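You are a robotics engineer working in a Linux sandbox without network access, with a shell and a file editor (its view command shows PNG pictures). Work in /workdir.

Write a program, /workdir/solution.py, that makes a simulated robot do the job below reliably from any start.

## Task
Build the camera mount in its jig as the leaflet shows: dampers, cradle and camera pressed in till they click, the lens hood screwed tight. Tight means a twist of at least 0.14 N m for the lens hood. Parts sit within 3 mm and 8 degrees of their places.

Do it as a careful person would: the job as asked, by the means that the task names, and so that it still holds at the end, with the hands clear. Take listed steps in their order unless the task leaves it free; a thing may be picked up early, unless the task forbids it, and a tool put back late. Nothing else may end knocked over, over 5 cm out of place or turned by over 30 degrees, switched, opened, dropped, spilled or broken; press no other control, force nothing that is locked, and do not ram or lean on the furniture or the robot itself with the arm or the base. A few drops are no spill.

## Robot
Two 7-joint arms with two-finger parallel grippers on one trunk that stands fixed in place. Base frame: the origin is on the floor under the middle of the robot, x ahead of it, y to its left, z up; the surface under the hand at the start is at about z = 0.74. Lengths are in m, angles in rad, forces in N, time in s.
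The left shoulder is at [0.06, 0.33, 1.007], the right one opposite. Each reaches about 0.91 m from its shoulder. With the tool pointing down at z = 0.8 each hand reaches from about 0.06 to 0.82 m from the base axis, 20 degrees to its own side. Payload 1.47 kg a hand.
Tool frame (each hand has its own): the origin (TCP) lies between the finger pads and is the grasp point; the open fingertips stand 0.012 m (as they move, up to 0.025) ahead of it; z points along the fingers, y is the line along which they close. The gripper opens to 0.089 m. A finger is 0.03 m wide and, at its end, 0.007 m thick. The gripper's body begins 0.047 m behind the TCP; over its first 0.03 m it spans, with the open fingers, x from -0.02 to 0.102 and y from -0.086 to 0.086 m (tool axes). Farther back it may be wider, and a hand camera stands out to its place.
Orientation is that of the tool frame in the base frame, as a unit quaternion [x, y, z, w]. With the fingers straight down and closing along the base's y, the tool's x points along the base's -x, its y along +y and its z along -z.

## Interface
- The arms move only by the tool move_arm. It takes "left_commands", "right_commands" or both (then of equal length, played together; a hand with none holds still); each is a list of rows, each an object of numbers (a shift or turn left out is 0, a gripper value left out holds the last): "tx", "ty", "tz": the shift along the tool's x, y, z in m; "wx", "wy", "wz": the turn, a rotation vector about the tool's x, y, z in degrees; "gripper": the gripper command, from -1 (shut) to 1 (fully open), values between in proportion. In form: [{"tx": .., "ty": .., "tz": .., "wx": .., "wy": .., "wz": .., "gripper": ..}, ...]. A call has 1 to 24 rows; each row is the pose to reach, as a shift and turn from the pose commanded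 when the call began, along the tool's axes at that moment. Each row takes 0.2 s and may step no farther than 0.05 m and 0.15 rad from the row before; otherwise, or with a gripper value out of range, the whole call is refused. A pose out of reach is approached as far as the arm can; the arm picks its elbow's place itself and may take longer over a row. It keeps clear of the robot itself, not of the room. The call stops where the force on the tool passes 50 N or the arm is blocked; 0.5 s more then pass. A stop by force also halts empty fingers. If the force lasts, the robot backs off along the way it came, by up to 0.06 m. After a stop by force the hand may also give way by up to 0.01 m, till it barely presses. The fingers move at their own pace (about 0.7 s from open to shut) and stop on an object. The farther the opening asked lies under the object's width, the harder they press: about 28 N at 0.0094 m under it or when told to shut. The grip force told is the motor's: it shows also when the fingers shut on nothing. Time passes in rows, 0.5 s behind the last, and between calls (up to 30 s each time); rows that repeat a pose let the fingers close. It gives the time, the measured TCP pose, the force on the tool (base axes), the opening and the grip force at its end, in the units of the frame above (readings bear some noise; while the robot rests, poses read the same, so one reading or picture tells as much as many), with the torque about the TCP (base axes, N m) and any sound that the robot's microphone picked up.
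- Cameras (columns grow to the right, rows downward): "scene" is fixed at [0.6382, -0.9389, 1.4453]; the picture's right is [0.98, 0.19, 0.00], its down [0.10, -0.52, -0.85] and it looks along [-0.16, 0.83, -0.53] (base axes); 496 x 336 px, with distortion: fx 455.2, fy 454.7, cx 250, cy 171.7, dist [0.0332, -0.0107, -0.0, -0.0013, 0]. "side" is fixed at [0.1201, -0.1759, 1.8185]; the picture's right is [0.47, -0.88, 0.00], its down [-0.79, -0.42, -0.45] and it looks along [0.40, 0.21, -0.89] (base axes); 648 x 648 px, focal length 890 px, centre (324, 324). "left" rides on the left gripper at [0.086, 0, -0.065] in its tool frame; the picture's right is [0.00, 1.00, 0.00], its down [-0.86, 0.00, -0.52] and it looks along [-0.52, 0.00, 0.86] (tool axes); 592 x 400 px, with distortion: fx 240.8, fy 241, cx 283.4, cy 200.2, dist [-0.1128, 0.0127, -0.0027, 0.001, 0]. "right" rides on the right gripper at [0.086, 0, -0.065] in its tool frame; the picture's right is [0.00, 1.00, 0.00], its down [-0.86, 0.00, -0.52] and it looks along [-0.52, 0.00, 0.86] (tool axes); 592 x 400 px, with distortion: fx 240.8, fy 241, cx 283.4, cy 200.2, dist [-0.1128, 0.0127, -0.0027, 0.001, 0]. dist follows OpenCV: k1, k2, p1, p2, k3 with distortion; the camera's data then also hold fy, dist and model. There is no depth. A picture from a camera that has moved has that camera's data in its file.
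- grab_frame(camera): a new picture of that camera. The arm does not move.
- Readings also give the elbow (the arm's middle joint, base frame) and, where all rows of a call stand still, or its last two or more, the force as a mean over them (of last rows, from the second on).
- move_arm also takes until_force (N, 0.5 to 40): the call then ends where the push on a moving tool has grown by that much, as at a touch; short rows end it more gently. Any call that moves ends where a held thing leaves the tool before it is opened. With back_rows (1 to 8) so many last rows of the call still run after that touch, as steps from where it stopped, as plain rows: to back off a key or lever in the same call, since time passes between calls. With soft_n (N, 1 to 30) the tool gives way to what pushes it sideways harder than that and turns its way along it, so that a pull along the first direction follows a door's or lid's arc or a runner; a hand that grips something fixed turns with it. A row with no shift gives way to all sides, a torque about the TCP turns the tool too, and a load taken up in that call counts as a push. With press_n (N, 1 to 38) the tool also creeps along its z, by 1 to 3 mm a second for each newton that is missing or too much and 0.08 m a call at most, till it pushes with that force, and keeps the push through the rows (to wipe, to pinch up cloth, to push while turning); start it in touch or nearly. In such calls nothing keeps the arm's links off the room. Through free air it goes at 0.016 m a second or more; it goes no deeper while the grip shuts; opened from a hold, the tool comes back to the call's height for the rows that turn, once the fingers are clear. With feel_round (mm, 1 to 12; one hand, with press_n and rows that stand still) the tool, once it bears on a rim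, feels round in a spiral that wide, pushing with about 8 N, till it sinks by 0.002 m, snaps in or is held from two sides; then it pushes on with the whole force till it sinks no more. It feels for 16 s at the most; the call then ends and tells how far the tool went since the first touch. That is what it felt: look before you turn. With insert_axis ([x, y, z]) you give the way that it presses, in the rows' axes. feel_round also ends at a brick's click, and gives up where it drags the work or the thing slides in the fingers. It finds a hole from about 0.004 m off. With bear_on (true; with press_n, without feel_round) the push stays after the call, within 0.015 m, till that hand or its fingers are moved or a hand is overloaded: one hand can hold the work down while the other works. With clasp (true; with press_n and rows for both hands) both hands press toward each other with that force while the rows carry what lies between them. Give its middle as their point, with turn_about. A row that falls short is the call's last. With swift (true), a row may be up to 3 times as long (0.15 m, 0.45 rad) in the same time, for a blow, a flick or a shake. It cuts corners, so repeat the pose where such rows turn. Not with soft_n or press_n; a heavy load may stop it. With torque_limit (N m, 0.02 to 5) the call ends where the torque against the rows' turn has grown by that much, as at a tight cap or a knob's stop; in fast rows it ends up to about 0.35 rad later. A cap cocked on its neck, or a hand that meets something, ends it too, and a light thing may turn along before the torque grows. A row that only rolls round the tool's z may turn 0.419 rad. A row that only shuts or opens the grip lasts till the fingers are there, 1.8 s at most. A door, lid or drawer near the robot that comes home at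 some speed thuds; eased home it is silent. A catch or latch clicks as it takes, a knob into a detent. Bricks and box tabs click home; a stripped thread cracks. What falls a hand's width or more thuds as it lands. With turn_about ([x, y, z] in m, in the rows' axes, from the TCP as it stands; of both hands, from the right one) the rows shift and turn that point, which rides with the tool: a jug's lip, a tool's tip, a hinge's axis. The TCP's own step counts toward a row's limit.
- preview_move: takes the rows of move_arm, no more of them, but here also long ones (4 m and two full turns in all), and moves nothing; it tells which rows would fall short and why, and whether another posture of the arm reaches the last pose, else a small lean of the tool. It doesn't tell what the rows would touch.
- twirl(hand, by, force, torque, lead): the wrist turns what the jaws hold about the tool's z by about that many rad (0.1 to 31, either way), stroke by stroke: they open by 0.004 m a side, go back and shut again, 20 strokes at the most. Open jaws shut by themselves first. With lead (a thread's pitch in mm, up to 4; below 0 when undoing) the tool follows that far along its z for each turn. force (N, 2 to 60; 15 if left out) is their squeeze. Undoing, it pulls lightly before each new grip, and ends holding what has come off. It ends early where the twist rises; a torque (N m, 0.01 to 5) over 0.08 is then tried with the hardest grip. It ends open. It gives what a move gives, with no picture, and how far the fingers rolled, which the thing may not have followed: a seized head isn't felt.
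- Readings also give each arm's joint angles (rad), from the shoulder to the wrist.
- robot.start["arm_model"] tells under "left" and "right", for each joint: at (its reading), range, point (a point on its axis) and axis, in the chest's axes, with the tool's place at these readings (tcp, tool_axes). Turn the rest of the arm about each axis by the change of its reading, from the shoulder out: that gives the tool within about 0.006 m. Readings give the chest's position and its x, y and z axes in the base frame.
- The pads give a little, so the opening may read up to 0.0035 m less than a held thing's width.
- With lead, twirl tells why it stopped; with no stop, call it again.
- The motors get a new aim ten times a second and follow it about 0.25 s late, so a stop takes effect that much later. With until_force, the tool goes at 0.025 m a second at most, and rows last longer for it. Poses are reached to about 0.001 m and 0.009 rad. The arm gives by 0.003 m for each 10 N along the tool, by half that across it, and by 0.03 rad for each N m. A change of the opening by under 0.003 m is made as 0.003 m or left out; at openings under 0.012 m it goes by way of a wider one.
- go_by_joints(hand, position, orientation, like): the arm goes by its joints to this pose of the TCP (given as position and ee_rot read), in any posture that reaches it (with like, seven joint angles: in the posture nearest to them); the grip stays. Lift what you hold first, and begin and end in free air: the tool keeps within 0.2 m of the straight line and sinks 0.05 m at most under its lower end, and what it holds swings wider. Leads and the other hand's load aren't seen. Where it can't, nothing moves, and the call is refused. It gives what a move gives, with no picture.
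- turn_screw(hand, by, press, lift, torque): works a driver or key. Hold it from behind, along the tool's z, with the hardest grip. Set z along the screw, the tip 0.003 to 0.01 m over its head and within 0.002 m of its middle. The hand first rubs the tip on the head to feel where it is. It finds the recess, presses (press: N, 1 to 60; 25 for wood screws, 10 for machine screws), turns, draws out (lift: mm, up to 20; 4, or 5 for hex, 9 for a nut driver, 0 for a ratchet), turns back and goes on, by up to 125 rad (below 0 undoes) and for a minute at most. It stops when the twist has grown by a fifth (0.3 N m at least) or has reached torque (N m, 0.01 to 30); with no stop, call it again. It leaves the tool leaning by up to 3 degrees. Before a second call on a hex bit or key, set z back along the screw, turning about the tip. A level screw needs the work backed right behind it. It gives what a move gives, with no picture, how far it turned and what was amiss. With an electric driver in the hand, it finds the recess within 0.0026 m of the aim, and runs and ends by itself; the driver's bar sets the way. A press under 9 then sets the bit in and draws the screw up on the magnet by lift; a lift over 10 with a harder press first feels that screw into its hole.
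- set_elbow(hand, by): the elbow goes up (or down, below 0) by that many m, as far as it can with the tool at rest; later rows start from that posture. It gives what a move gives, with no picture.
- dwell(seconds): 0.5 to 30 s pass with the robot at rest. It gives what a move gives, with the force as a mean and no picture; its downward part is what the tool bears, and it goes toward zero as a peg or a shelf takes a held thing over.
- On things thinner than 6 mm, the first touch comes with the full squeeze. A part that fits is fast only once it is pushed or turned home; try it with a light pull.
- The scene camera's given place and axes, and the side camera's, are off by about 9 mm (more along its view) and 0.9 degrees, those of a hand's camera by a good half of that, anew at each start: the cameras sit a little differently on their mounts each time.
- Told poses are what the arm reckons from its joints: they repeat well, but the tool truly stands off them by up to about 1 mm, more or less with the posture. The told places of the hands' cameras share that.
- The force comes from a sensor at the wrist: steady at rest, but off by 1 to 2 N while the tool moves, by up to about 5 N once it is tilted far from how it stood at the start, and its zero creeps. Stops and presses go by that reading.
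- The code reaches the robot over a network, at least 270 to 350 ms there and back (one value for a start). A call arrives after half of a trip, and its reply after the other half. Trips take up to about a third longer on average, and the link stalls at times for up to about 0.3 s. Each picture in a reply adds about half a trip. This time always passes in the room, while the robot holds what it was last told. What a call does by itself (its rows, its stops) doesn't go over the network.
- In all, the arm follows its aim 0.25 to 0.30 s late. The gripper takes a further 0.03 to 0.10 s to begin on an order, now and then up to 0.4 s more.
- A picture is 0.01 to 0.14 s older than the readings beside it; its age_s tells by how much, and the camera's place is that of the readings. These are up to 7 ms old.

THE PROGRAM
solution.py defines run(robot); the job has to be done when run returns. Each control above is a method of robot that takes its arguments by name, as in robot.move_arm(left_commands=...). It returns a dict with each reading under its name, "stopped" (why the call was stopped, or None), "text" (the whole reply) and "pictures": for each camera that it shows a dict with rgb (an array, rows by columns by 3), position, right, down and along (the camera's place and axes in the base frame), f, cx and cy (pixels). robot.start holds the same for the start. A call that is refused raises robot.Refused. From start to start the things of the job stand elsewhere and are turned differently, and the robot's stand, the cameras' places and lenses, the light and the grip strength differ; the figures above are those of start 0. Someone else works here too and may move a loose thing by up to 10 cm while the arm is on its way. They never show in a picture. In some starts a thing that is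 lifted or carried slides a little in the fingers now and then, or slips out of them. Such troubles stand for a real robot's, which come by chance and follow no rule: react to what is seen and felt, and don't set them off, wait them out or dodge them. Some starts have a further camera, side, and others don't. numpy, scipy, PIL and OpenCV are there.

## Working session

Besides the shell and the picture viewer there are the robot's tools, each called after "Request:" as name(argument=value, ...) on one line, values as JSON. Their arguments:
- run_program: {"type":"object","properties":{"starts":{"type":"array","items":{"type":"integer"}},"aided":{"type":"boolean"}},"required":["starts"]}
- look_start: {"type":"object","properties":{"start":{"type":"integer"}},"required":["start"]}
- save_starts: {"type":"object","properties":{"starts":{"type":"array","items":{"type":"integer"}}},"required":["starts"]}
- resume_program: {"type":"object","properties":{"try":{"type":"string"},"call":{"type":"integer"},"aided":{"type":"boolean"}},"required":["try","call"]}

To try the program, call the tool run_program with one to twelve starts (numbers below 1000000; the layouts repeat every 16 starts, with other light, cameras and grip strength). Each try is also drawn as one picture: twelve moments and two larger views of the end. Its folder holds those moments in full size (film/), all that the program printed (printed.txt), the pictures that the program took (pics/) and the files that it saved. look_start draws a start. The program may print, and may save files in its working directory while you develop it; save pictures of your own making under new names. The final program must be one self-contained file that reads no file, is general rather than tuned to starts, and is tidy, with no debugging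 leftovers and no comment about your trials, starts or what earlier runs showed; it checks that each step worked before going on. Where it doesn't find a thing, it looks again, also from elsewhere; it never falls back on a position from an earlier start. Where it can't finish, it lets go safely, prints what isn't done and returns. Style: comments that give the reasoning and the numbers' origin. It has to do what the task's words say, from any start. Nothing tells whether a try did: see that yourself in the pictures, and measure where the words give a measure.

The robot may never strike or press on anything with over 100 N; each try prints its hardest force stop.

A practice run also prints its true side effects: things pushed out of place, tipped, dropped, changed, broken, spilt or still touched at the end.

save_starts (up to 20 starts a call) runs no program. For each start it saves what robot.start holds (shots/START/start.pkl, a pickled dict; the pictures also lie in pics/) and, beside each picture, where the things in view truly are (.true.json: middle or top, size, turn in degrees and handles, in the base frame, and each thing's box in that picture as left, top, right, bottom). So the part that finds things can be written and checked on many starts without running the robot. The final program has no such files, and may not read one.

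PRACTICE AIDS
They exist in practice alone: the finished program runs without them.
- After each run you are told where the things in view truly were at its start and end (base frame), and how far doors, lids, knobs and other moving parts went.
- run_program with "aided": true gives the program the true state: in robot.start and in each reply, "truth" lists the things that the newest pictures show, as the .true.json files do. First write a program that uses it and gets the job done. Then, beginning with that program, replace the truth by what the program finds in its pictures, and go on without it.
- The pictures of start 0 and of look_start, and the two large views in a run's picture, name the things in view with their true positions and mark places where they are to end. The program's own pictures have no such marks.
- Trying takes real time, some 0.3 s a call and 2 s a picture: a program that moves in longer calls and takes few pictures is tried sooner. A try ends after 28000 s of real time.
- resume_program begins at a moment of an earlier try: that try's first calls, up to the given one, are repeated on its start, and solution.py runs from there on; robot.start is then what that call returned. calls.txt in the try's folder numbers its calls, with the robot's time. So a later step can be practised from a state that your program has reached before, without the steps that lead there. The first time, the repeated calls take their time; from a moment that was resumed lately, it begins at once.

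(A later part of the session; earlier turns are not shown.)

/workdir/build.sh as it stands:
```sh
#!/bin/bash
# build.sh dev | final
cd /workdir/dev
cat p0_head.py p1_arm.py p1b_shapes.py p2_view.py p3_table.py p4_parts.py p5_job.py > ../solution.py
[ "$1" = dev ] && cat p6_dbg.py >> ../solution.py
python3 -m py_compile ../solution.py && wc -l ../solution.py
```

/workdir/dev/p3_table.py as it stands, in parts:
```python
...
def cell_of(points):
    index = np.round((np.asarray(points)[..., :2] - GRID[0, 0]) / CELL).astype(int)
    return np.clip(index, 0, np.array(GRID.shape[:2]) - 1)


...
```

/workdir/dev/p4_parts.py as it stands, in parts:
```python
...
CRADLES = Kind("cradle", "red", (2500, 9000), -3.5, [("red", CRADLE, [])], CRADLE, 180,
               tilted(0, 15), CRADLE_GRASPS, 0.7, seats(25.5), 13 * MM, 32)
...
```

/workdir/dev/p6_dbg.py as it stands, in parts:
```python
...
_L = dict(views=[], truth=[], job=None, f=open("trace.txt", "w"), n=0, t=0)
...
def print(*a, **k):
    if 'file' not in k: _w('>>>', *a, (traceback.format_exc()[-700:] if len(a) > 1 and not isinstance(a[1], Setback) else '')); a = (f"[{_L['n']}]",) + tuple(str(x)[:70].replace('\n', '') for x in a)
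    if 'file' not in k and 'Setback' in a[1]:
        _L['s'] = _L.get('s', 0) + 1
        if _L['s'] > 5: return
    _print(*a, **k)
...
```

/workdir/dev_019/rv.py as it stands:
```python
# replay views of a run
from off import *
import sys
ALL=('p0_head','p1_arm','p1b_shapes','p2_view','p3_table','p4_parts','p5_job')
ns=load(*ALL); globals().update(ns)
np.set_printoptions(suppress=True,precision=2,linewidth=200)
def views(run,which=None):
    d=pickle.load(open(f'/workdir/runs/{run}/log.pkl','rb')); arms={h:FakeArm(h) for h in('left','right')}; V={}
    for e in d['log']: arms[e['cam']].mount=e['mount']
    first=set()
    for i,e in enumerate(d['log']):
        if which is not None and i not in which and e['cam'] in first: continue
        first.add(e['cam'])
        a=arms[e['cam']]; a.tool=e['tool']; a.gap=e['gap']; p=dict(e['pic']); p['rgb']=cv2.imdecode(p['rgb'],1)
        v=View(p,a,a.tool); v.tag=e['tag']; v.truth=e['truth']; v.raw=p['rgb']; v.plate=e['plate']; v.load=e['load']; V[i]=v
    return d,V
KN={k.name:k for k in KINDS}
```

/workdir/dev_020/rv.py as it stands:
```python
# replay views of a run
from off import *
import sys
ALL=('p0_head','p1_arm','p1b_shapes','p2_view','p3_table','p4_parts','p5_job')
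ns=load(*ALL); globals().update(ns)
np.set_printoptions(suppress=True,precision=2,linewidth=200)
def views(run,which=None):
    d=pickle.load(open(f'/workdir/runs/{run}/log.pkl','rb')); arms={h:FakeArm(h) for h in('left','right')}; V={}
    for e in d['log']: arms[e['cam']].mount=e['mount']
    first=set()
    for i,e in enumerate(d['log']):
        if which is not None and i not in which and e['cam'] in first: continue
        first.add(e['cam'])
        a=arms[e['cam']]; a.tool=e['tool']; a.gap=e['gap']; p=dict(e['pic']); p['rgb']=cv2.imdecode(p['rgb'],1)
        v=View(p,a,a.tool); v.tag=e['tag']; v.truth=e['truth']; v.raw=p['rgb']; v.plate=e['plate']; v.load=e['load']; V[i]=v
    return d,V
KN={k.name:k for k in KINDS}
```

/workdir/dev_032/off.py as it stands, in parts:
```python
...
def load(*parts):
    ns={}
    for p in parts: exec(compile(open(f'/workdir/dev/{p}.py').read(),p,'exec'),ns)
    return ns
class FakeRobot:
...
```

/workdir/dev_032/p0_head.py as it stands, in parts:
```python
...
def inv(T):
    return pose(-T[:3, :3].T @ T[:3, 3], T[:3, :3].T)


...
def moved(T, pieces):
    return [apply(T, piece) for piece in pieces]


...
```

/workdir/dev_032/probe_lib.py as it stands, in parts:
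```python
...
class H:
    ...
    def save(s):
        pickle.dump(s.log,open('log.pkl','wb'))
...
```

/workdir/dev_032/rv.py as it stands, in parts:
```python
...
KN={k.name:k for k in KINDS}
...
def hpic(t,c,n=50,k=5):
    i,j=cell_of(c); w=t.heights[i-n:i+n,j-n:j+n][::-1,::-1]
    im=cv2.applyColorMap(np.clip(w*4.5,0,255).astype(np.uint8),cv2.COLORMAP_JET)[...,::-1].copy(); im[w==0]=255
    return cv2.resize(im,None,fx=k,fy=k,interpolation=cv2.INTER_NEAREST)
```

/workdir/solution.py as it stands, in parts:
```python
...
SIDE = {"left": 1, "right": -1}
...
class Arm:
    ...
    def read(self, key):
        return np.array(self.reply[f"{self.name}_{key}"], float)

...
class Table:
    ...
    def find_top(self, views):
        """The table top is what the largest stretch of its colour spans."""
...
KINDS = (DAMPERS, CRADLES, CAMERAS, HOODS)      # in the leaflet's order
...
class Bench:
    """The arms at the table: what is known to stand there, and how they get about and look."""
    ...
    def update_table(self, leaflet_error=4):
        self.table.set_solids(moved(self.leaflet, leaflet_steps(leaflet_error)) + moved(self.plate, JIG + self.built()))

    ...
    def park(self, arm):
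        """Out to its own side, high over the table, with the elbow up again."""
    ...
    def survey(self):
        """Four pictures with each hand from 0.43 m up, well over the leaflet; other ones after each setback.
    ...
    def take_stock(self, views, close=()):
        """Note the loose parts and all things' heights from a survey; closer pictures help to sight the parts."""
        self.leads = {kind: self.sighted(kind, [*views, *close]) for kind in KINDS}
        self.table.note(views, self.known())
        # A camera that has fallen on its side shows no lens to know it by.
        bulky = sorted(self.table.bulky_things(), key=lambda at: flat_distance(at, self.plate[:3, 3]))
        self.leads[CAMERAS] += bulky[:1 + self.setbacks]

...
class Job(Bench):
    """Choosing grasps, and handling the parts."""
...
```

View /workdir/tmp/f47.png

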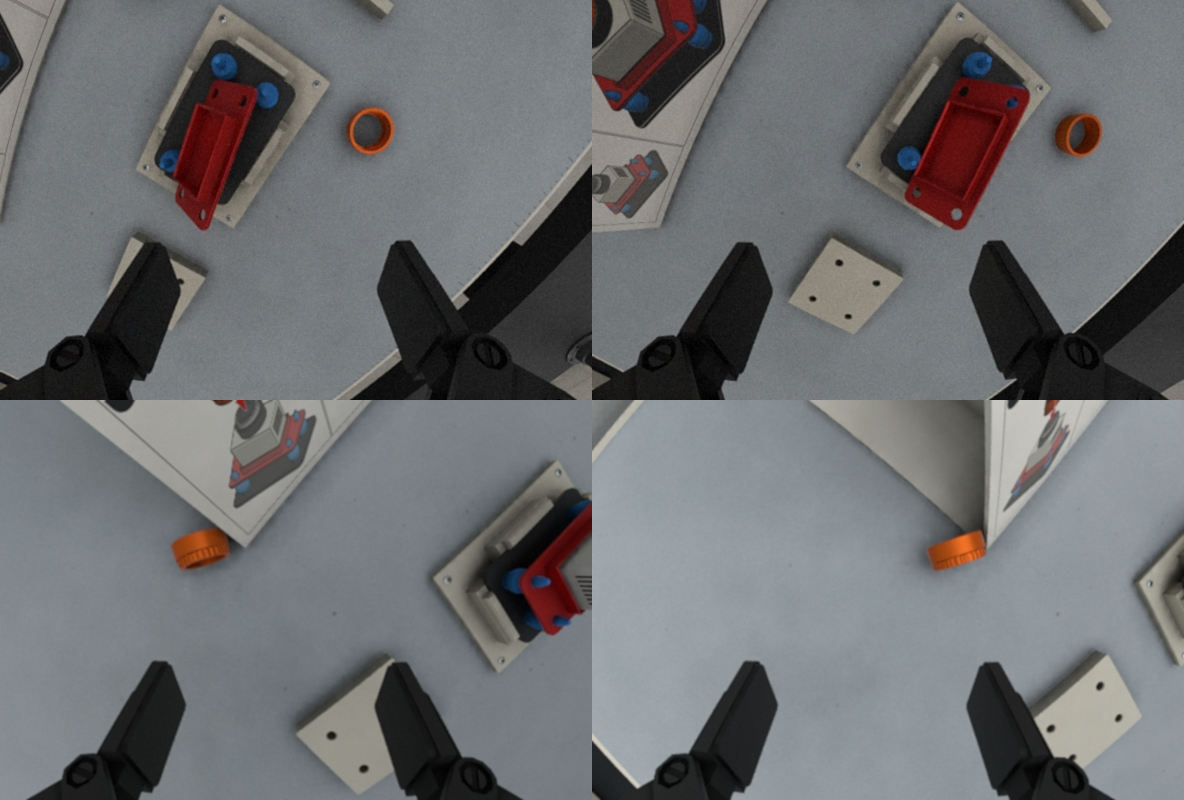

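```bash
cd /workdir && ./build.sh dev && cat >> solution.py <<'E'
_mr=Job.make_room
def _m(s,spot):
    _L['mr']=_L.get('mr',0)+1
    if _L['mr']>=2: raise KeyboardInterrupt
    return _mr(s,spot)
Job.make_room=_m
_run2=run
def run(robot):
    try: _run2(robot)
    except KeyboardInterrupt: pass
E
cat dev/plansim.py | head -90; cat dev/off.py | head -40
```

```text
1836 ../solution.py
# kinematic-only test of the planner on synthetic layouts
from off import *
import sys,time,types
ALL=('p0_head','p1_arm','p1b_shapes','p2_view','p3_table','p4_parts','p5_job')
ns=load(*ALL); globals().update(ns)
np.set_printoptions(suppress=True,precision=0,linewidth=200)
def _set(self,T):
    q=self.posture(T)
    if q is None:
        W['notes'].append('unreach'); q=self.joints
    self.reply=dict(self.reply); n=self.name; self.parked=False
    self.reply[n+'_position']=T[:3,3]; self.reply[n+'_ee_rot']=Rotation.from_matrix(T[:3,:3]).as_quat(); self.reply[n+'_joint angles']=q
def _grip(self,gap):
    self.reply=dict(self.reply); self.reply[self.name+'_finger_gap']=gap
Arm.line=lambda s,g,step=0:_set(s,g); Arm.by_joints=_set; Arm.settle=_set; Arm.grip=_grip; Arm.call=lambda s,*a,**k:None
Arm.feel=lambda s,by,step=0:_set(s,shifted(s.tool,by)); Arm.look=lambda s:types.SimpleNamespace(fingers=[])
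ns['fit']=lambda layers,views,T,*a,**k:(T,1.0)
W={}
def foot(pieces): return np.vstack(pieces)
def remap(job,without=None):
    h=np.zeros_like(job.table.loose)
    items=[(pcs,14) for pcs in W['fix']]+[(moved(P,k.solid),{DAMPERS:41 if P[2,2]>.5 else 27,CRADLES:27,CAMERAS:53,HOODS:19}[k]) for k,P in W['parts'] if P is not without]
    for pcs,z in sorted(items,key=lambda i:i[1]): paint(h,foot(pcs),z)
    job.table.loose=cv2.dilate(h,disc(1)); job.table.swell()
class Sim(Job):
    def get_bearings(s):
        for a in s.arms.values(): s.park(a)
        s.survey(); s.leaflet,s.plate=W['leaflet'],W['plate']; s.update_table(18)
        for a in reversed(s.arms.values()): W['ncal'].append(len(s.calibrate(a,s.plate)[1]))
        s.update_table(); s.take_stock([]); s.jig,s.measured_by=s.plate,a
    def take_stock(s,v): s.leads={k:[P[:3,3] for kk,P in W['parts'] if kk is k] for k in KINDS}; remap(s)
    def find(s,kind):
        leads=s.leads[kind]
        while leads:
            lead=leads.pop(0)
            if s.peek(lead):
                P=min((P for k,P in W['parts'] if k is kind),key=lambda P:flat_distance(P[:3,3],lead)); remap(s,P); W['cur']=P; leads.append(P[:3,3]); return P
            W['notes'].append('nopeek '+kind.name)
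        s.leads=None; raise Setback('none '+kind.name)
    def sight(s,arm,kind,P,spread): return P
    def seize(s,arm,kind,g):
        arm.grip(g.gap); arm.load=Hold(arm,kind,g,inv(g.tool)); W['parts']=[p for p in W['parts'] if p[1] is not W['cur']]
    def set_down(s,hold):
        Job.set_down(s,hold); W['parts'].append((hold.kind,hold.place)); W['notes'].append('shift '+hold.kind.name); remap(s)
    def see_load(s,arm): return None
    def drift(s,v): return np.zeros(3)
    def press(s,arm,*a): arm.clicked=True; return 0
    def remeasure(s,v): return True
    def in_seat(s,*a): return True
    def screw(s):
        hold=cheapest(s.hold(a,HOODS,HOODS.grasps[0],s.plate@HOODS.seats[0]) for a in s.arms.values())
        if hold is None: raise Setback('no screw')
        s.close_in(hold); a=hold.arm
        for t in (75,-75):
            T=pose(a.tool[:3,3],attitude(180+a.bearing(s.plate)+t)); a.line(T)
            if s.table.room(apply(shifted(T,UP*.05),skin(HAND,9*MM)))<9: W['notes'].append('twirl room')
        s.tight=True
def layout(seed):
    r=np.random.default_rng(seed); c=np.array([r.choice([.53,.58,.63,.68],p=[.1,.4,.35,.15]),r.choice([-.11,-.06,-.01,.04,.09])])
    plate=pose(np.r_[c,.7655],about('z',90)); yaw=r.uniform(-10,10); R=about('z',yaw)
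    leaflet=pose(np.r_[c+[r.uniform(.29,.312),r.uniform(0,.1)],.74]-R@[.0945,0,0],R)
    fix=[moved(pose(np.r_[c+d,.74],about('z',90)),[slab(a,b,0,14)]) for d,a,b in(((-.015,.205),82,82),((-.03,-.19),70,68))]
    occ=np.zeros(GRID.shape[:2],np.float32)
    for pcs in fix+[moved(plate,JIG),moved(leaflet,LEAFLET)]: paint(occ,foot(pcs),1)
    parts=[]
    for k,lo,hi in [(CRADLES,(-.19,-.36),(.11,.07)),(CAMERAS,(.05,-.33),(.215,.09)),(HOODS,(-.175,-.16),(.145,.34))]+[(DAMPERS,(-.22,-.15),(.17,.37))]*4:
        dist=ndimage.distance_transform_edt(occ==0)*CELL
        while 1:
            R=about('z',r.uniform(0,360))@(about('y',90) if k is DAMPERS and r.random()<.07 else np.eye(3))
            P=on_table(k,c+r.uniform(lo,hi),R,.74); m=paint(np.zeros_like(occ),foot(moved(P,k.solid)),1)>0
            if dist[m].min()>GAP and abs(P[1,3])<.42: break
        occ[m]=1; parts.append((k,P))
    W.update(plate=plate,leaflet=leaflet,fix=fix,parts=parts,notes=[],ncal=[],cur=None)
GAP=float(sys.argv[3])*MM if len(sys.argv)>3 else .014
def one(seed,verbose=False):
    layout(seed); r=FakeRobot(seed%16); r.Refused=KeyError; msgs=[]; jobs=[]
    ns['print']=lambda *a:msgs.append(' '.join(map(str,a)).replace('Setback: ','')); ns['Job']=lambda r:jobs.append(Sim(r)) or jobs[-1]
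    t=time.time(); run(r); ok=msgs[-1].startswith('The camera')
    if not ok or len(msgs)>1 or set(W['notes'])-{'shift damper'} or min(W['ncal'])<4:
        from collections import Counter
        print(seed,'OK ' if ok else 'BAD',W['plate'][:2,3]*1e3,W['ncal'],dict(Counter(msgs[:-1]+W['notes'])),[] if ok else [(k.name,P[:3,3]*1e3) for k,P in W['parts']][:2],f'{time.time()-t:.0f}s',flush=True)
    return jobs[0]
if __name__=='__main__':
    for seed in range(int(sys.argv[1]),int(sys.argv[2])): one(seed)
# offline helpers: load the parts of the solution as one namespace
import pickle,glob,numpy as np
def load(*parts):
    ns={}
    for p in parts: exec(compile(open(f'/workdir/dev/{p}.py').read(),p,'exec'),ns)
    return ns
class FakeRobot:
    def __init__(s,n=0): s.start=pickle.load(open(f'/workdir/shots/{n}/start.pkl','rb'))
import cv2
_a=np.radians(31.13); NOM=np.array([[0,-np.cos(_a),-np.sin(_a),0.0862],[1,0,0,0],[0,-np.sin(_a),np.cos(_a),-0.0651],[0,0,0,1]])
class FakeArm:
    def __init__(s,name): s.name=name; s.mount=NOM.copy(); s.table_colour=None
def logs(pat='/workdir/runs/01[123]_start*/log.pkl'):
    return sorted(glob.glob(pat),key=lambda f:int(f.split('start')[1].split('/')[0]))
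def read(f,View):
    d=pickle.load(open(f,'rb')); arms={h:FakeArm(h) for h in('left','right')}; V=[]
    for e in d['log']:
        a=arms[e['cam']]; a.tool=e['tool']; a.gap=e['gap']; p=dict(e['pic']); p['rgb']=cv2.imdecode(p['rgb'],1)
        v=View(p,a,a.tool); v.tag=e['tag']; v.truth=e['truth']; v.raw=p['rgb']; V.append(v)
    return d['things'],arms,V
def save(img,path='/tmp/a.png'): cv2.imwrite(path,np.clip(img,0,255).astype(np.uint8)[...,::-1] if img.ndim==3 else np.clip(img,0,255).astype(np.uint8))
def tile(ims,cols):
    h=max(i.shape[0] for i in ims);w=max(i.shape[1] for i in ims);rows=(len(ims)+cols-1)//cols
    M=np.zeros((rows*h,cols*w,3),np.uint8)
    for k,i in enumerate(ims):
        i=np.clip(i,0,255).astype(np.uint8)
        if i.ndim==2:i=np.dstack([i]*3)
        M[k//cols*h:k//cols*h+i.shape[0],k%cols*w:k%cols*w+i.shape[1]]=i
    return M
class Plot:
    def __init__(s,xl,yl,title='',n=560,grid=(.2,.2)):
        s.xl,s.yl,s.n=xl,yl,n; s.im=np.full((n,n,3),255,np.uint8)
        for x in np.arange(np.ceil(xl[0]/grid[0])*grid[0],xl[1],grid[0]):
            u=int(s.uv(x,0)[0]); s.im[:,u.__index__()%n]=225; cv2.putText(s.im,f'{x:.2g}' if abs(x)>1e-9 else '0',(u,n-3),0,.3,(0,0,0))
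        for y in np.arange(np.ceil(yl[0]/grid[1])*grid[1],yl[1],grid[1]):
            v=int(s.uv(0,y)[1]); s.im[v%n]=225; cv2.putText(s.im,f'{y:.2g}' if abs(y)>1e-9 else '0',(0,v),0,.3,(0,0,0))
        cv2.putText(s.im,title,(40,14),0,.45,(0,0,0))
    def uv(s,x,y): return (np.asarray(x)-s.xl[0])/(s.xl[1]-s.xl[0])*s.n,(s.yl[1]-np.asarray(y))/(s.yl[1]-s.yl[0])*s.n
    def pts(s,x,y,c):
        u,v=s.uv(x,y); ok=(u>=0)&(u<s.n)&(v>=0)&(v<s.n); c=np.asarray(c)
```

Request:
run_program(starts=[7005,7014], aided=true)

```text
start 7005: the program ran to its end; ended at 1134 s after 532 calls; force stops 0; side effects: none; picture: runs/048_start7005/film.png
truly, at the start (base frame, m): rubber damper middle [0.69, 0.198, 0.76], turned -4.0 degrees; rubber damper middle [0.737, 0.011, 0.76], turned 64.0 degrees; rubber damper middle [0.674, 0.358, 0.76], turned -33.0 degrees; rubber damper middle [0.756, 0.139, 0.76], turned -135.0 degrees; camera cradle middle [0.496, 0.088, 0.747], turned -172.0 degrees; mapping camera middle [0.752, -0.061, 0.766], turned -106.0 degrees; lens hood middle [0.519, -0.031, 0.749], turned -127.0 degrees; damper holder middle [0.615, 0.245, 0.747], turned -90.0 degrees
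truly, at the end (base frame, m): rubber damper middle [0.648, -0.003, 0.778], turned -13.0 degrees; rubber damper middle [0.65, 0.083, 0.778], turned 18.0 degrees; rubber damper middle [0.612, 0.083, 0.778], turned -43.0 degrees; rubber damper middle [0.61, -0.003, 0.778], turned 169.0 degrees; camera cradle middle [0.63, 0.04, 0.792], turned 89.0 degrees; mapping camera middle [0.63, 0.04, 0.814], turned -91.0 degrees; lens hood middle [0.63, 0.04, 0.844], turned -117.0 degrees
[60] Setback: the left arm was stopped (stopped in row 7 (left hand): the held thing
[343] Setback: the left arm was stopped (stopped in row 12 (left hand): the held thin
[532] The camera mount is built.
[532] sim 1134 s, cpu 56 s, 120 views

start 7014: the program ran to its end; ended at 677 s after 351 calls; force stops 0; side effects: none; picture: runs/048_start7014/film.png
truly, at the start (base frame, m): rubber damper middle [0.653, 0.114, 0.76], turned -87.0 degrees; rubber damper middle [0.49, 0.066, 0.76], turned 98.0 degrees; rubber damper middle [0.468, -0.002, 0.76], turned -107.0 degrees; rubber damper middle [0.697, 0.168, 0.76], turned -37.0 degrees; camera cradle middle [0.523, -0.215, 0.76], turned -119.0 degrees; mapping camera middle [0.699, -0.093, 0.766], turned -78.0 degrees; lens hood middle [0.659, 0.245, 0.749], turned -28.0 degrees; damper holder middle [0.565, 0.195, 0.747], turned -90.0 degrees; cradle rest middle [0.55, -0.2, 0.747], turned -90.0 degrees; hanger plate middle [0.58, -0.01, 0.764], turned -90.0 degrees
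truly, at the end (base frame, m): rubber damper middle [0.562, 0.033, 0.778], turned -103.0 degrees; rubber damper middle [0.6, 0.033, 0.778], turned 119.0 degrees; rubber damper middle [0.56, -0.053, 0.778], turned -119.0 degrees; rubber damper middle [0.598, -0.053, 0.778], turned 19.0 degrees; camera cradle middle [0.58, -0.01, 0.792], turned -91.0 degrees; mapping camera middle [0.58, -0.01, 0.814], turned -91.0 degrees; lens hood middle [0.58, -0.01, 0.844], turned -43.0 degrees
[351] The camera mount is built.
[351] sim 677 s, cpu 31 s, 86 views
```

```bash
cd /workdir && cat dev/probe10.py; echo ------; cat dev/probe9.py; echo -----; cat dev/probe7.py; tail -2 runs/047_start7005/calls.txt; tail -2 runs/047_start7014/calls.txt; ls runs/047_start7005/pics | head -4; cat runs/047_start7005/pics/364_left.json | head -c 700
```

```text
def run(robot):
    j,arm,free=_setup(robot); load=arm.load; kind=DAMPERS
    load.place=pose((0,0,0),about('y',8))@load.place
    S=j.plate@free; load.place[:3,3]=apply(inv(arm.tool),S[:3,3]+UP*.013)
    height=S[2,3]; unloaded=arm.force; _tr(arm,'start')
    arm.feel(-UP * (kind.lead_in + 0.007), 1.3 * MM); _tr(arm,'felt')
    _print(j.press(arm, unloaded, height, kind.push)); _tr(arm,'pressed')
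    arm.rows([np.eye(4)] * 3, press_n=10, feel_round=3.5, insert_axis=(arm.tool[:3, :3].T @ -UP).tolist()); _print(arm.reply['text'][-500:]); _tr(arm,'round')
    _print(j.press(arm, unloaded, height, kind.push),arm.clicked); _tr(arm,'pressed')
    for i in range(5):
        arm.line(shifted(arm.tool, UP * 0.004), 0.012); _tr(arm,'up')
------


# DEV ONLY: stage parts in and on the fixtures, then start afresh
_P = dict(done=False)
_mount = Job.mount
def _stage(self, kind):
    if _P['done']: return _mount(self, kind)
    _P['done'] = True
    lv = self.table.level
    holder, rest = self.plate[:2, 3] + [-0.015, 0.205], self.plate[:2, 3] + [-0.03, -0.19]
    at = lambda xy, z, R=np.eye(3): pose(np.r_[xy, lv + z], R)
    if round(self.plate[0, 3], 2) < 0.6:
        todo = [(DAMPERS, at(holder + d, 0.026)) for d in ((.024, .03), (.024, -.03), (-.024, .03), (-.024, -.03))] + [(HOODS, at(rest, 0.023))]
    else:
        todo = [(DAMPERS, at(holder + (0.03, 0.0), 0.034)), (DAMPERS, at(holder + (-0.01, 0.02), 0.04, about('y', 25))), (HOODS, at(holder + (-0.025, -0.03), 0.023)), (CAMERAS, at(rest, 0.04))]
    for k, Q in todo:
        try:
            P = self.find(k)
            for arm in sorted(self.arms.values(), key=lambda a: flat_distance(a.shoulder, Q[:3, 3])):
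                pick = cheapest(self.hold(arm, k, g, P) for g in k.grasps if g.use == 'fit')
                put = pick and self.hold(arm, k, pick.grasp, Q)
                if put: break
            else: _w('LAID cannot', k.name); continue
            self.pick(pick); self.set_down(put); self.leads[k].pop(0); _w('LAID', k.name)
        except Setback as e:
            _w('LAID failed', k.name, e); self.recover()
            if self.leads is None: break
    self.leads = None
    self.table.loose[:] = 0
Job.mount = _stage
-----


# DEV ONLY: lay the camera and the hood on their sides, at a random yaw, before they are fitted
_done = set()
_mount = Job.mount
def _lay(self, kind):
    if kind.fallen and kind.name not in _done:
        _done.add(kind.name)
        rng = np.random.default_rng(int(self.arms['left'].robot.start['pictures']['left']['rgb'].sum()))
        P = self.find(kind)
        steep = [g for g in kind.grasps if g.use == 'shift']
        for pick in sorted(filter(None, [self.hold(a, kind, g, P) for a in self.arms.values() for g in steep]), key=lambda h: h.cost):
            place = self.resting_place(pick.arm, kind.fallen, pick.grasp)
            if place:
                self.pick(pick); self.set_down(place); _w('LAID', kind.name)
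                P = self.find(kind)
                for _ in range(10):
                    R = about('z', rng.uniform(0, 360)) @ P[:3, :3]
                    if self.shift(replace(kind.fallen, rests=[R]), P):
                        _w('TURNED', R[:, 2]); break
                self.leads = None
                return
    _mount(self, kind)
Job.mount = _lay
323 580.8 s set_elbow
324 583.5 s go_by_joints
483 793.6 s move_arm
484 794.8 s go_by_joints
000_left.json
000_left.png
000_right.json
000_right.png
{"position": [0.6986, 0.067, 0.9799], "right": [-0.8249, -0.5653, 0.0012], "down": [-0.5333, 0.7789, 0.3303], "along": [-0.1876, 0.2718, -0.9439], "f": 240.8, "cx": 283.4, "cy": 200.2, "fy": 241.0, "dist": [-0.1128, 0.0127, -0.0027, 0.001, 0], "model": "radial", "age_s": 0.03}
```

```bash
cd /workdir && cat > dev/mkresume.py <<'E'
# mkresume.py RUN NFITTED [RUN NFITTED ...] : probe that takes bearings from an earlier dev run of the same start
import sys,pickle,numpy as np
S=[]
for run,n in zip(sys.argv[1::2],sys.argv[2::2]):
    d=pickle.load(open(f'/workdir/runs/{run}/log.pkl','rb'))
    m={e['cam']:e['mount'].round(6).tolist() for e in d['log']}
    f=d['log'][0]['pic']['f'] if d['log'][0]['cam']=='left' else None
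    S.append(dict(mount=m,plate=d['plate'].round(6).tolist(),leaflet=d['leaflet'].round(6).tolist(),level=float(d['level']),n=int(n),f=f))
print(f'''
_S={S!r}
def _gb(self):
    f=self.arms['left'].robot.start['pictures']['left']['f']
    s=min(_S,key=lambda s:abs(s['f']-f)+np.linalg.norm(np.array(s['plate'])[:2,3]-np.mean([t['centre'][:2] for t in self.arms['left'].robot.start['truth'] if t['name']=='rubber damper'] or [[0,0]],0)))
    for a in self.arms.values(): a.mount=np.array(s['mount'][a.name]); self.park(a)
    views=self.survey(); self.table.find_top(views)
    self.plate=self.jig=np.array(s['plate']); self.leaflet=np.array(s['leaflet']); self.table.level=s['level']
    self.fitted=[(k,seat) for k in KINDS for seat in k.seats][:s['n']]
    self.update_table(); self.take_stock(views)
Bench.get_bearings=_gb
_find=Bench.find
def _f(s,kind):
    P=_find(s,kind); _L['nf']=_L.get('nf',0)+1
    pickle.dump(dict(kind=kind.name,P=P,loose=s.table.loose,top=s.table.top,plate=s.plate,leaflet=s.leaflet,level=s.table.level,n=len(s.fitted)),open(f"state{{_L['nf']}}.pkl",'wb'))
    return P
Bench.find=_f
_mr=Job.make_room
def _m(s,spot):
    _L['mr']=_L.get('mr',0)+1
    if _L['mr']>=2: raise KeyboardInterrupt
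    return _mr(s,spot)
Job.make_room=_m
_run2=run
def run(robot):
    try: _run2(robot)
    except KeyboardInterrupt: pass
''')
E
./build.sh dev && python3 dev/mkresume.py 048_start7005 4 048_start7014 6 >> solution.py && python3 -m py_compile solution.py
```

```text
1836 ../solution.py
```

Request:
resume_program(try="047_start7005", call=221, aided=true)

```text
start 7005: the program crashed; ended at 394 s after 0 calls; force stops 0; side effects: none; picture: runs/049_start7005/film.png
truly, at the start (base frame, m): rubber damper middle [0.69, 0.198, 0.76], turned -4.0 degrees; rubber damper middle [0.737, 0.011, 0.76], turned 64.0 degrees; rubber damper middle [0.674, 0.358, 0.76], turned -33.0 degrees; rubber damper middle [0.756, 0.139, 0.76], turned -135.0 degrees; camera cradle middle [0.496, 0.088, 0.747], turned -172.0 degrees; mapping camera middle [0.752, -0.061, 0.766], turned -106.0 degrees; lens hood middle [0.519, -0.031, 0.749], turned -127.0 degrees; damper holder middle [0.615, 0.245, 0.747], turned -90.0 degrees
truly, at the end (base frame, m): rubber damper middle [0.611, -0.003, 0.778], turned -5.0 degrees; rubber damper middle [0.649, 0.083, 0.778], turned 58.0 degrees; rubber damper middle [0.611, 0.083, 0.778], turned -53.0 degrees; rubber damper middle [0.649, -0.003, 0.778], turned -152.0 degrees; camera cradle middle [0.627, 0.056, 0.796], turned 101.0 degrees; mapping camera middle [0.752, -0.061, 0.766], turned -106.0 degrees; lens hood middle [0.519, -0.031, 0.749], turned -127.0 degrees; hanger plate middle [0.63, 0.04, 0.764], turned -90.0 degrees; damper holder middle [0.615, 0.245, 0.747], turned -90.0 degrees; mount leaflet middle [0.918, 0.089, 0.873], turned -93.0 degrees; cradle rest middle [0.6, -0.15, 0.747], turned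 -90.0 degrees
[0]  @ camera_pose(robot.start["pictures"][name]) |                       
Traceback (most recent call last):
  File "solution.py", line 1862, in run
    try: _run2(robot)
         ~~~~~^^^^^^^
  File "solution.py", line 1835, in run
    pickle.dump(dict(log=_L['views'], things=[], plate=j.plate, leaflet=j.leaflet, level=j.table.level, loose=j.table.loose.astype(np.uint8)), open('log.pkl', 'wb'))
                                                       ^^^^^^^
AttributeError: 'NoneType' object has no attribute 'plate'
```

Request:
resume_program(try="047_start7014", call=484, aided=true)

```text
start 7014: the program crashed; ended at 795 s after 0 calls; force stops 0; side effects: none; picture: runs/050_start7014/film.png
truly, at the start (base frame, m): rubber damper middle [0.653, 0.114, 0.76], turned -87.0 degrees; rubber damper middle [0.49, 0.066, 0.76], turned 98.0 degrees; rubber damper middle [0.468, -0.002, 0.76], turned -107.0 degrees; rubber damper middle [0.697, 0.168, 0.76], turned -37.0 degrees; camera cradle middle [0.523, -0.215, 0.76], turned -119.0 degrees; mapping camera middle [0.699, -0.093, 0.766], turned -78.0 degrees; lens hood middle [0.659, 0.245, 0.749], turned -28.0 degrees; damper holder middle [0.565, 0.195, 0.747], turned -90.0 degrees; cradle rest middle [0.55, -0.2, 0.747], turned -90.0 degrees; hanger plate middle [0.58, -0.01, 0.764], turned -90.0 degrees
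truly, at the end (base frame, m): rubber damper middle [0.561, 0.032, 0.778], turned -103.0 degrees; rubber damper middle [0.599, 0.032, 0.778], turned 120.0 degrees; rubber damper middle [0.561, -0.054, 0.778], turned -111.0 degrees; rubber damper middle [0.599, -0.054, 0.778], turned 0.0 degrees; camera cradle middle [0.58, -0.011, 0.792], turned -90.0 degrees; mapping camera middle [0.58, -0.011, 0.814], turned -90.0 degrees; lens hood middle [0.773, 0.201, 0.761], turned 68.0 degrees
[0]  @ camera_pose(robot.start["pictures"][name]) |                       
Traceback (most recent call last):
  File "solution.py", line 1862, in run
    try: _run2(robot)
         ~~~~~^^^^^^^
  File "solution.py", line 1835, in run
    pickle.dump(dict(log=_L['views'], things=[], plate=j.plate, leaflet=j.leaflet, level=j.table.level, loose=j.table.loose.astype(np.uint8)), open('log.pkl', 'wb'))
                                                       ^^^^^^^
AttributeError: 'NoneType' object has no attribute 'plate'
```

```bash
cd /workdir && python3 - <<'E'
p='dev/mkresume.py'; s=open(p).read()
s=s.replace("""def run(robot):
    try: _run2(robot)""","""def run(robot):
    robot.start['pictures']={{}}
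    for n in SIDE:
        r=robot.grab_frame(camera=n); robot.start['pictures'][n]=r['pictures'][n]
    robot.start['truth']=robot.grab_frame(camera='scene')['truth']
    try: _run2(robot)""")
open(p,'w').write(s)
E
./build.sh dev && python3 dev/mkresume.py 048_start7005 4 048_start7014 6 >> solution.py && python3 -m py_compile solution.py
```

```text
1836 ../solution.py
```

Request:
resume_program(try="047_start7005", call=221, aided=true)

```text
start 7005: the program ran to its end; ended at 530 s after 63 calls; force stops 0; side effects: none; picture: runs/051_start7005/film.png
truly, at the start (base frame, m): rubber damper middle [0.69, 0.198, 0.76], turned -4.0 degrees; rubber damper middle [0.737, 0.011, 0.76], turned 64.0 degrees; rubber damper middle [0.674, 0.358, 0.76], turned -33.0 degrees; rubber damper middle [0.756, 0.139, 0.76], turned -135.0 degrees; camera cradle middle [0.496, 0.088, 0.747], turned -172.0 degrees; mapping camera middle [0.752, -0.061, 0.766], turned -106.0 degrees; lens hood middle [0.519, -0.031, 0.749], turned -127.0 degrees; damper holder middle [0.615, 0.245, 0.747], turned -90.0 degrees
truly, at the end (base frame, m): rubber damper middle [0.611, -0.003, 0.778], turned -5.0 degrees; rubber damper middle [0.649, 0.083, 0.778], turned 58.0 degrees; rubber damper middle [0.611, 0.083, 0.778], turned -53.0 degrees; rubber damper middle [0.649, -0.003, 0.778], turned -152.0 degrees; camera cradle middle [0.627, 0.056, 0.796], turned 101.0 degrees; mapping camera middle [0.491, 0.059, 0.766], turned -135.0 degrees; lens hood middle [0.519, -0.031, 0.749], turned -127.0 degrees; hanger plate middle [0.63, 0.04, 0.764], turned -90.0 degrees; damper holder middle [0.615, 0.245, 0.747], turned -90.0 degrees; mount leaflet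 middle [0.918, 0.089, 0.873], turned -93.0 degrees; cradle rest middle [0.6, -0.15, 0.747], turned -90.0 degrees
[51] Setback: no hand can get at the cradle
[60] sim 530 s, cpu 17 s, 18 views
```

Request:
resume_program(try="047_start7014", call=484, aided=true)

```text
start 7014: the program ran to its end; ended at 847 s after 33 calls; force stops 0; side effects: none; picture: runs/052_start7014/film.png
truly, at the start (base frame, m): rubber damper middle [0.653, 0.114, 0.76], turned -87.0 degrees; rubber damper middle [0.49, 0.066, 0.76], turned 98.0 degrees; rubber damper middle [0.468, -0.002, 0.76], turned -107.0 degrees; rubber damper middle [0.697, 0.168, 0.76], turned -37.0 degrees; camera cradle middle [0.523, -0.215, 0.76], turned -119.0 degrees; mapping camera middle [0.699, -0.093, 0.766], turned -78.0 degrees; lens hood middle [0.659, 0.245, 0.749], turned -28.0 degrees; damper holder middle [0.565, 0.195, 0.747], turned -90.0 degrees; cradle rest middle [0.55, -0.2, 0.747], turned -90.0 degrees; hanger plate middle [0.58, -0.01, 0.764], turned -90.0 degrees
truly, at the end (base frame, m): rubber damper middle [0.561, 0.032, 0.778], turned -103.0 degrees; rubber damper middle [0.561, -0.054, 0.778], turned -111.0 degrees; rubber damper middle [0.599, -0.054, 0.778], turned 0.0 degrees; camera cradle middle [0.58, -0.011, 0.792], turned -90.0 degrees; mapping camera middle [0.58, -0.011, 0.814], turned -90.0 degrees; lens hood middle [0.773, 0.201, 0.761], turned 68.0 degrees; damper holder middle [0.565, 0.195, 0.747], turned -90.0 degrees; mount leaflet middle [0.884, -0.016, 0.873], turned -81.0 degrees; hanger plate middle [0.58, -0.011, 0.764], turned -90.0 degrees
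[25] Setback: no hand can get at the lens hood
[30] sim 847 s, cpu 7 s, 12 views
```

```bash
cd /workdir && grep -h "FOUND\|STOCK\|PICK\|SETDOWN" runs/051_start7005/trace.txt runs/052_start7014/trace.txt | cut -c1-220; cat > dev/st.py <<'E'
from rv import *
def state(run,i=1):
    s=pickle.load(open(f'/workdir/runs/{run}/state{i}.pkl','rb'))
    n=int(run.split('start')[1]); r=FakeRobot(n%16); r.Refused=KeyError; j=Job(r)
    j.plate=j.jig=s['plate']; j.leaflet=s['leaflet']; j.table.level=s['level']; j.table.loose=s['loose']; j.table.top=s['top']
    j.fitted=[(k,seat) for k in KINDS for seat in k.seats][:s['n']]; j.update_table()
    return j,KN[s['kind']],s['P']
if __name__=='__main__':
    ims=[]
    for run in ('051_start7005','052_start7014'):
        j,k,P=state(run)
        L=inv(j.plate if k is CRADLES else j.leaflet)@P; print(k.name,L[:3,3]*1e3,'axes',L[:3,:3].T)
        im=hpic(j.table,P[:3,3]); c=cell_of(P[:3,3])
        for piece in moved(P,k.solid):
            px=((c-cell_of(piece)+49.5)[:,::-1]*5).astype(np.int32); cv2.polylines(im,[cv2.convexHull(px)],True,(0,0,0))
        ims.append(im)
    save(np.hstack(ims),'/workdir/tmp/h.png')
E
cd dev && python3 st.py
```

```text
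[  20  431.9] STOCK level 740.1 {'damper': [], 'cradle': [[624.0, 53.0, 796.0]], 'camera': [[598.0, 24.0, 795.0], [751.0, -65.0, 785.0], [747.0, -63.0, 760.0]], 'lens hood': [[519.0, -35.0, 759.0]]}
[  26  449.0] FOUND cradle at [626.4  55.  795. ] tilt 47.5 ERR [-0.6 -1.  -1. ] truetilt 46 yaw 0.4
[  36  477.6] FOUND camera at [752.4 -62.6 765.9] tilt 0.0 ERR [ 0.4 -1.6 -0.1] truetilt 0 yaw 0.3
[  36  477.6] PICK right camera grasp 1 fit cost 6.3 roll 53 lean 10
[  44  495.0] SETDOWN right camera grasp 1 fit cost 4.1 roll 3 lean 10 [490.   60.  766.1]
[  60  529.6] FOUND cradle at [626.   55.2 796.7] tilt 47.3 ERR [-1.  -0.8  0.7] truetilt 46 yaw 0.3
[  20  824.0] STOCK level 740.4 {'damper': [], 'cradle': [], 'camera': [], 'lens hood': [[770.0, 202.0, 769.0]]}
[  25  838.6] FOUND lens hood at [773.7 200.8 762. ] tilt 90.0 ERR [ 0.7 -0.2  1. ] truetilt 90
[  30  846.9] FOUND lens hood at [773.5 200.8 762.2] tilt 90.0 ERR [ 0.5 -0.2  1.2] truetilt 90
cradle [14.9   5.01 28.51] axes [[ 0.98  0.19  0.07]
 [-0.18  0.65  0.73]
 [ 0.1  -0.73  0.68]]
lens hood [ 22.1  231.51  21.6 ] axes [[ 0.   -0.   -1.  ]
 [ 0.51  0.86 -0.  ]
 [ 0.86 -0.51  0.  ]]
```

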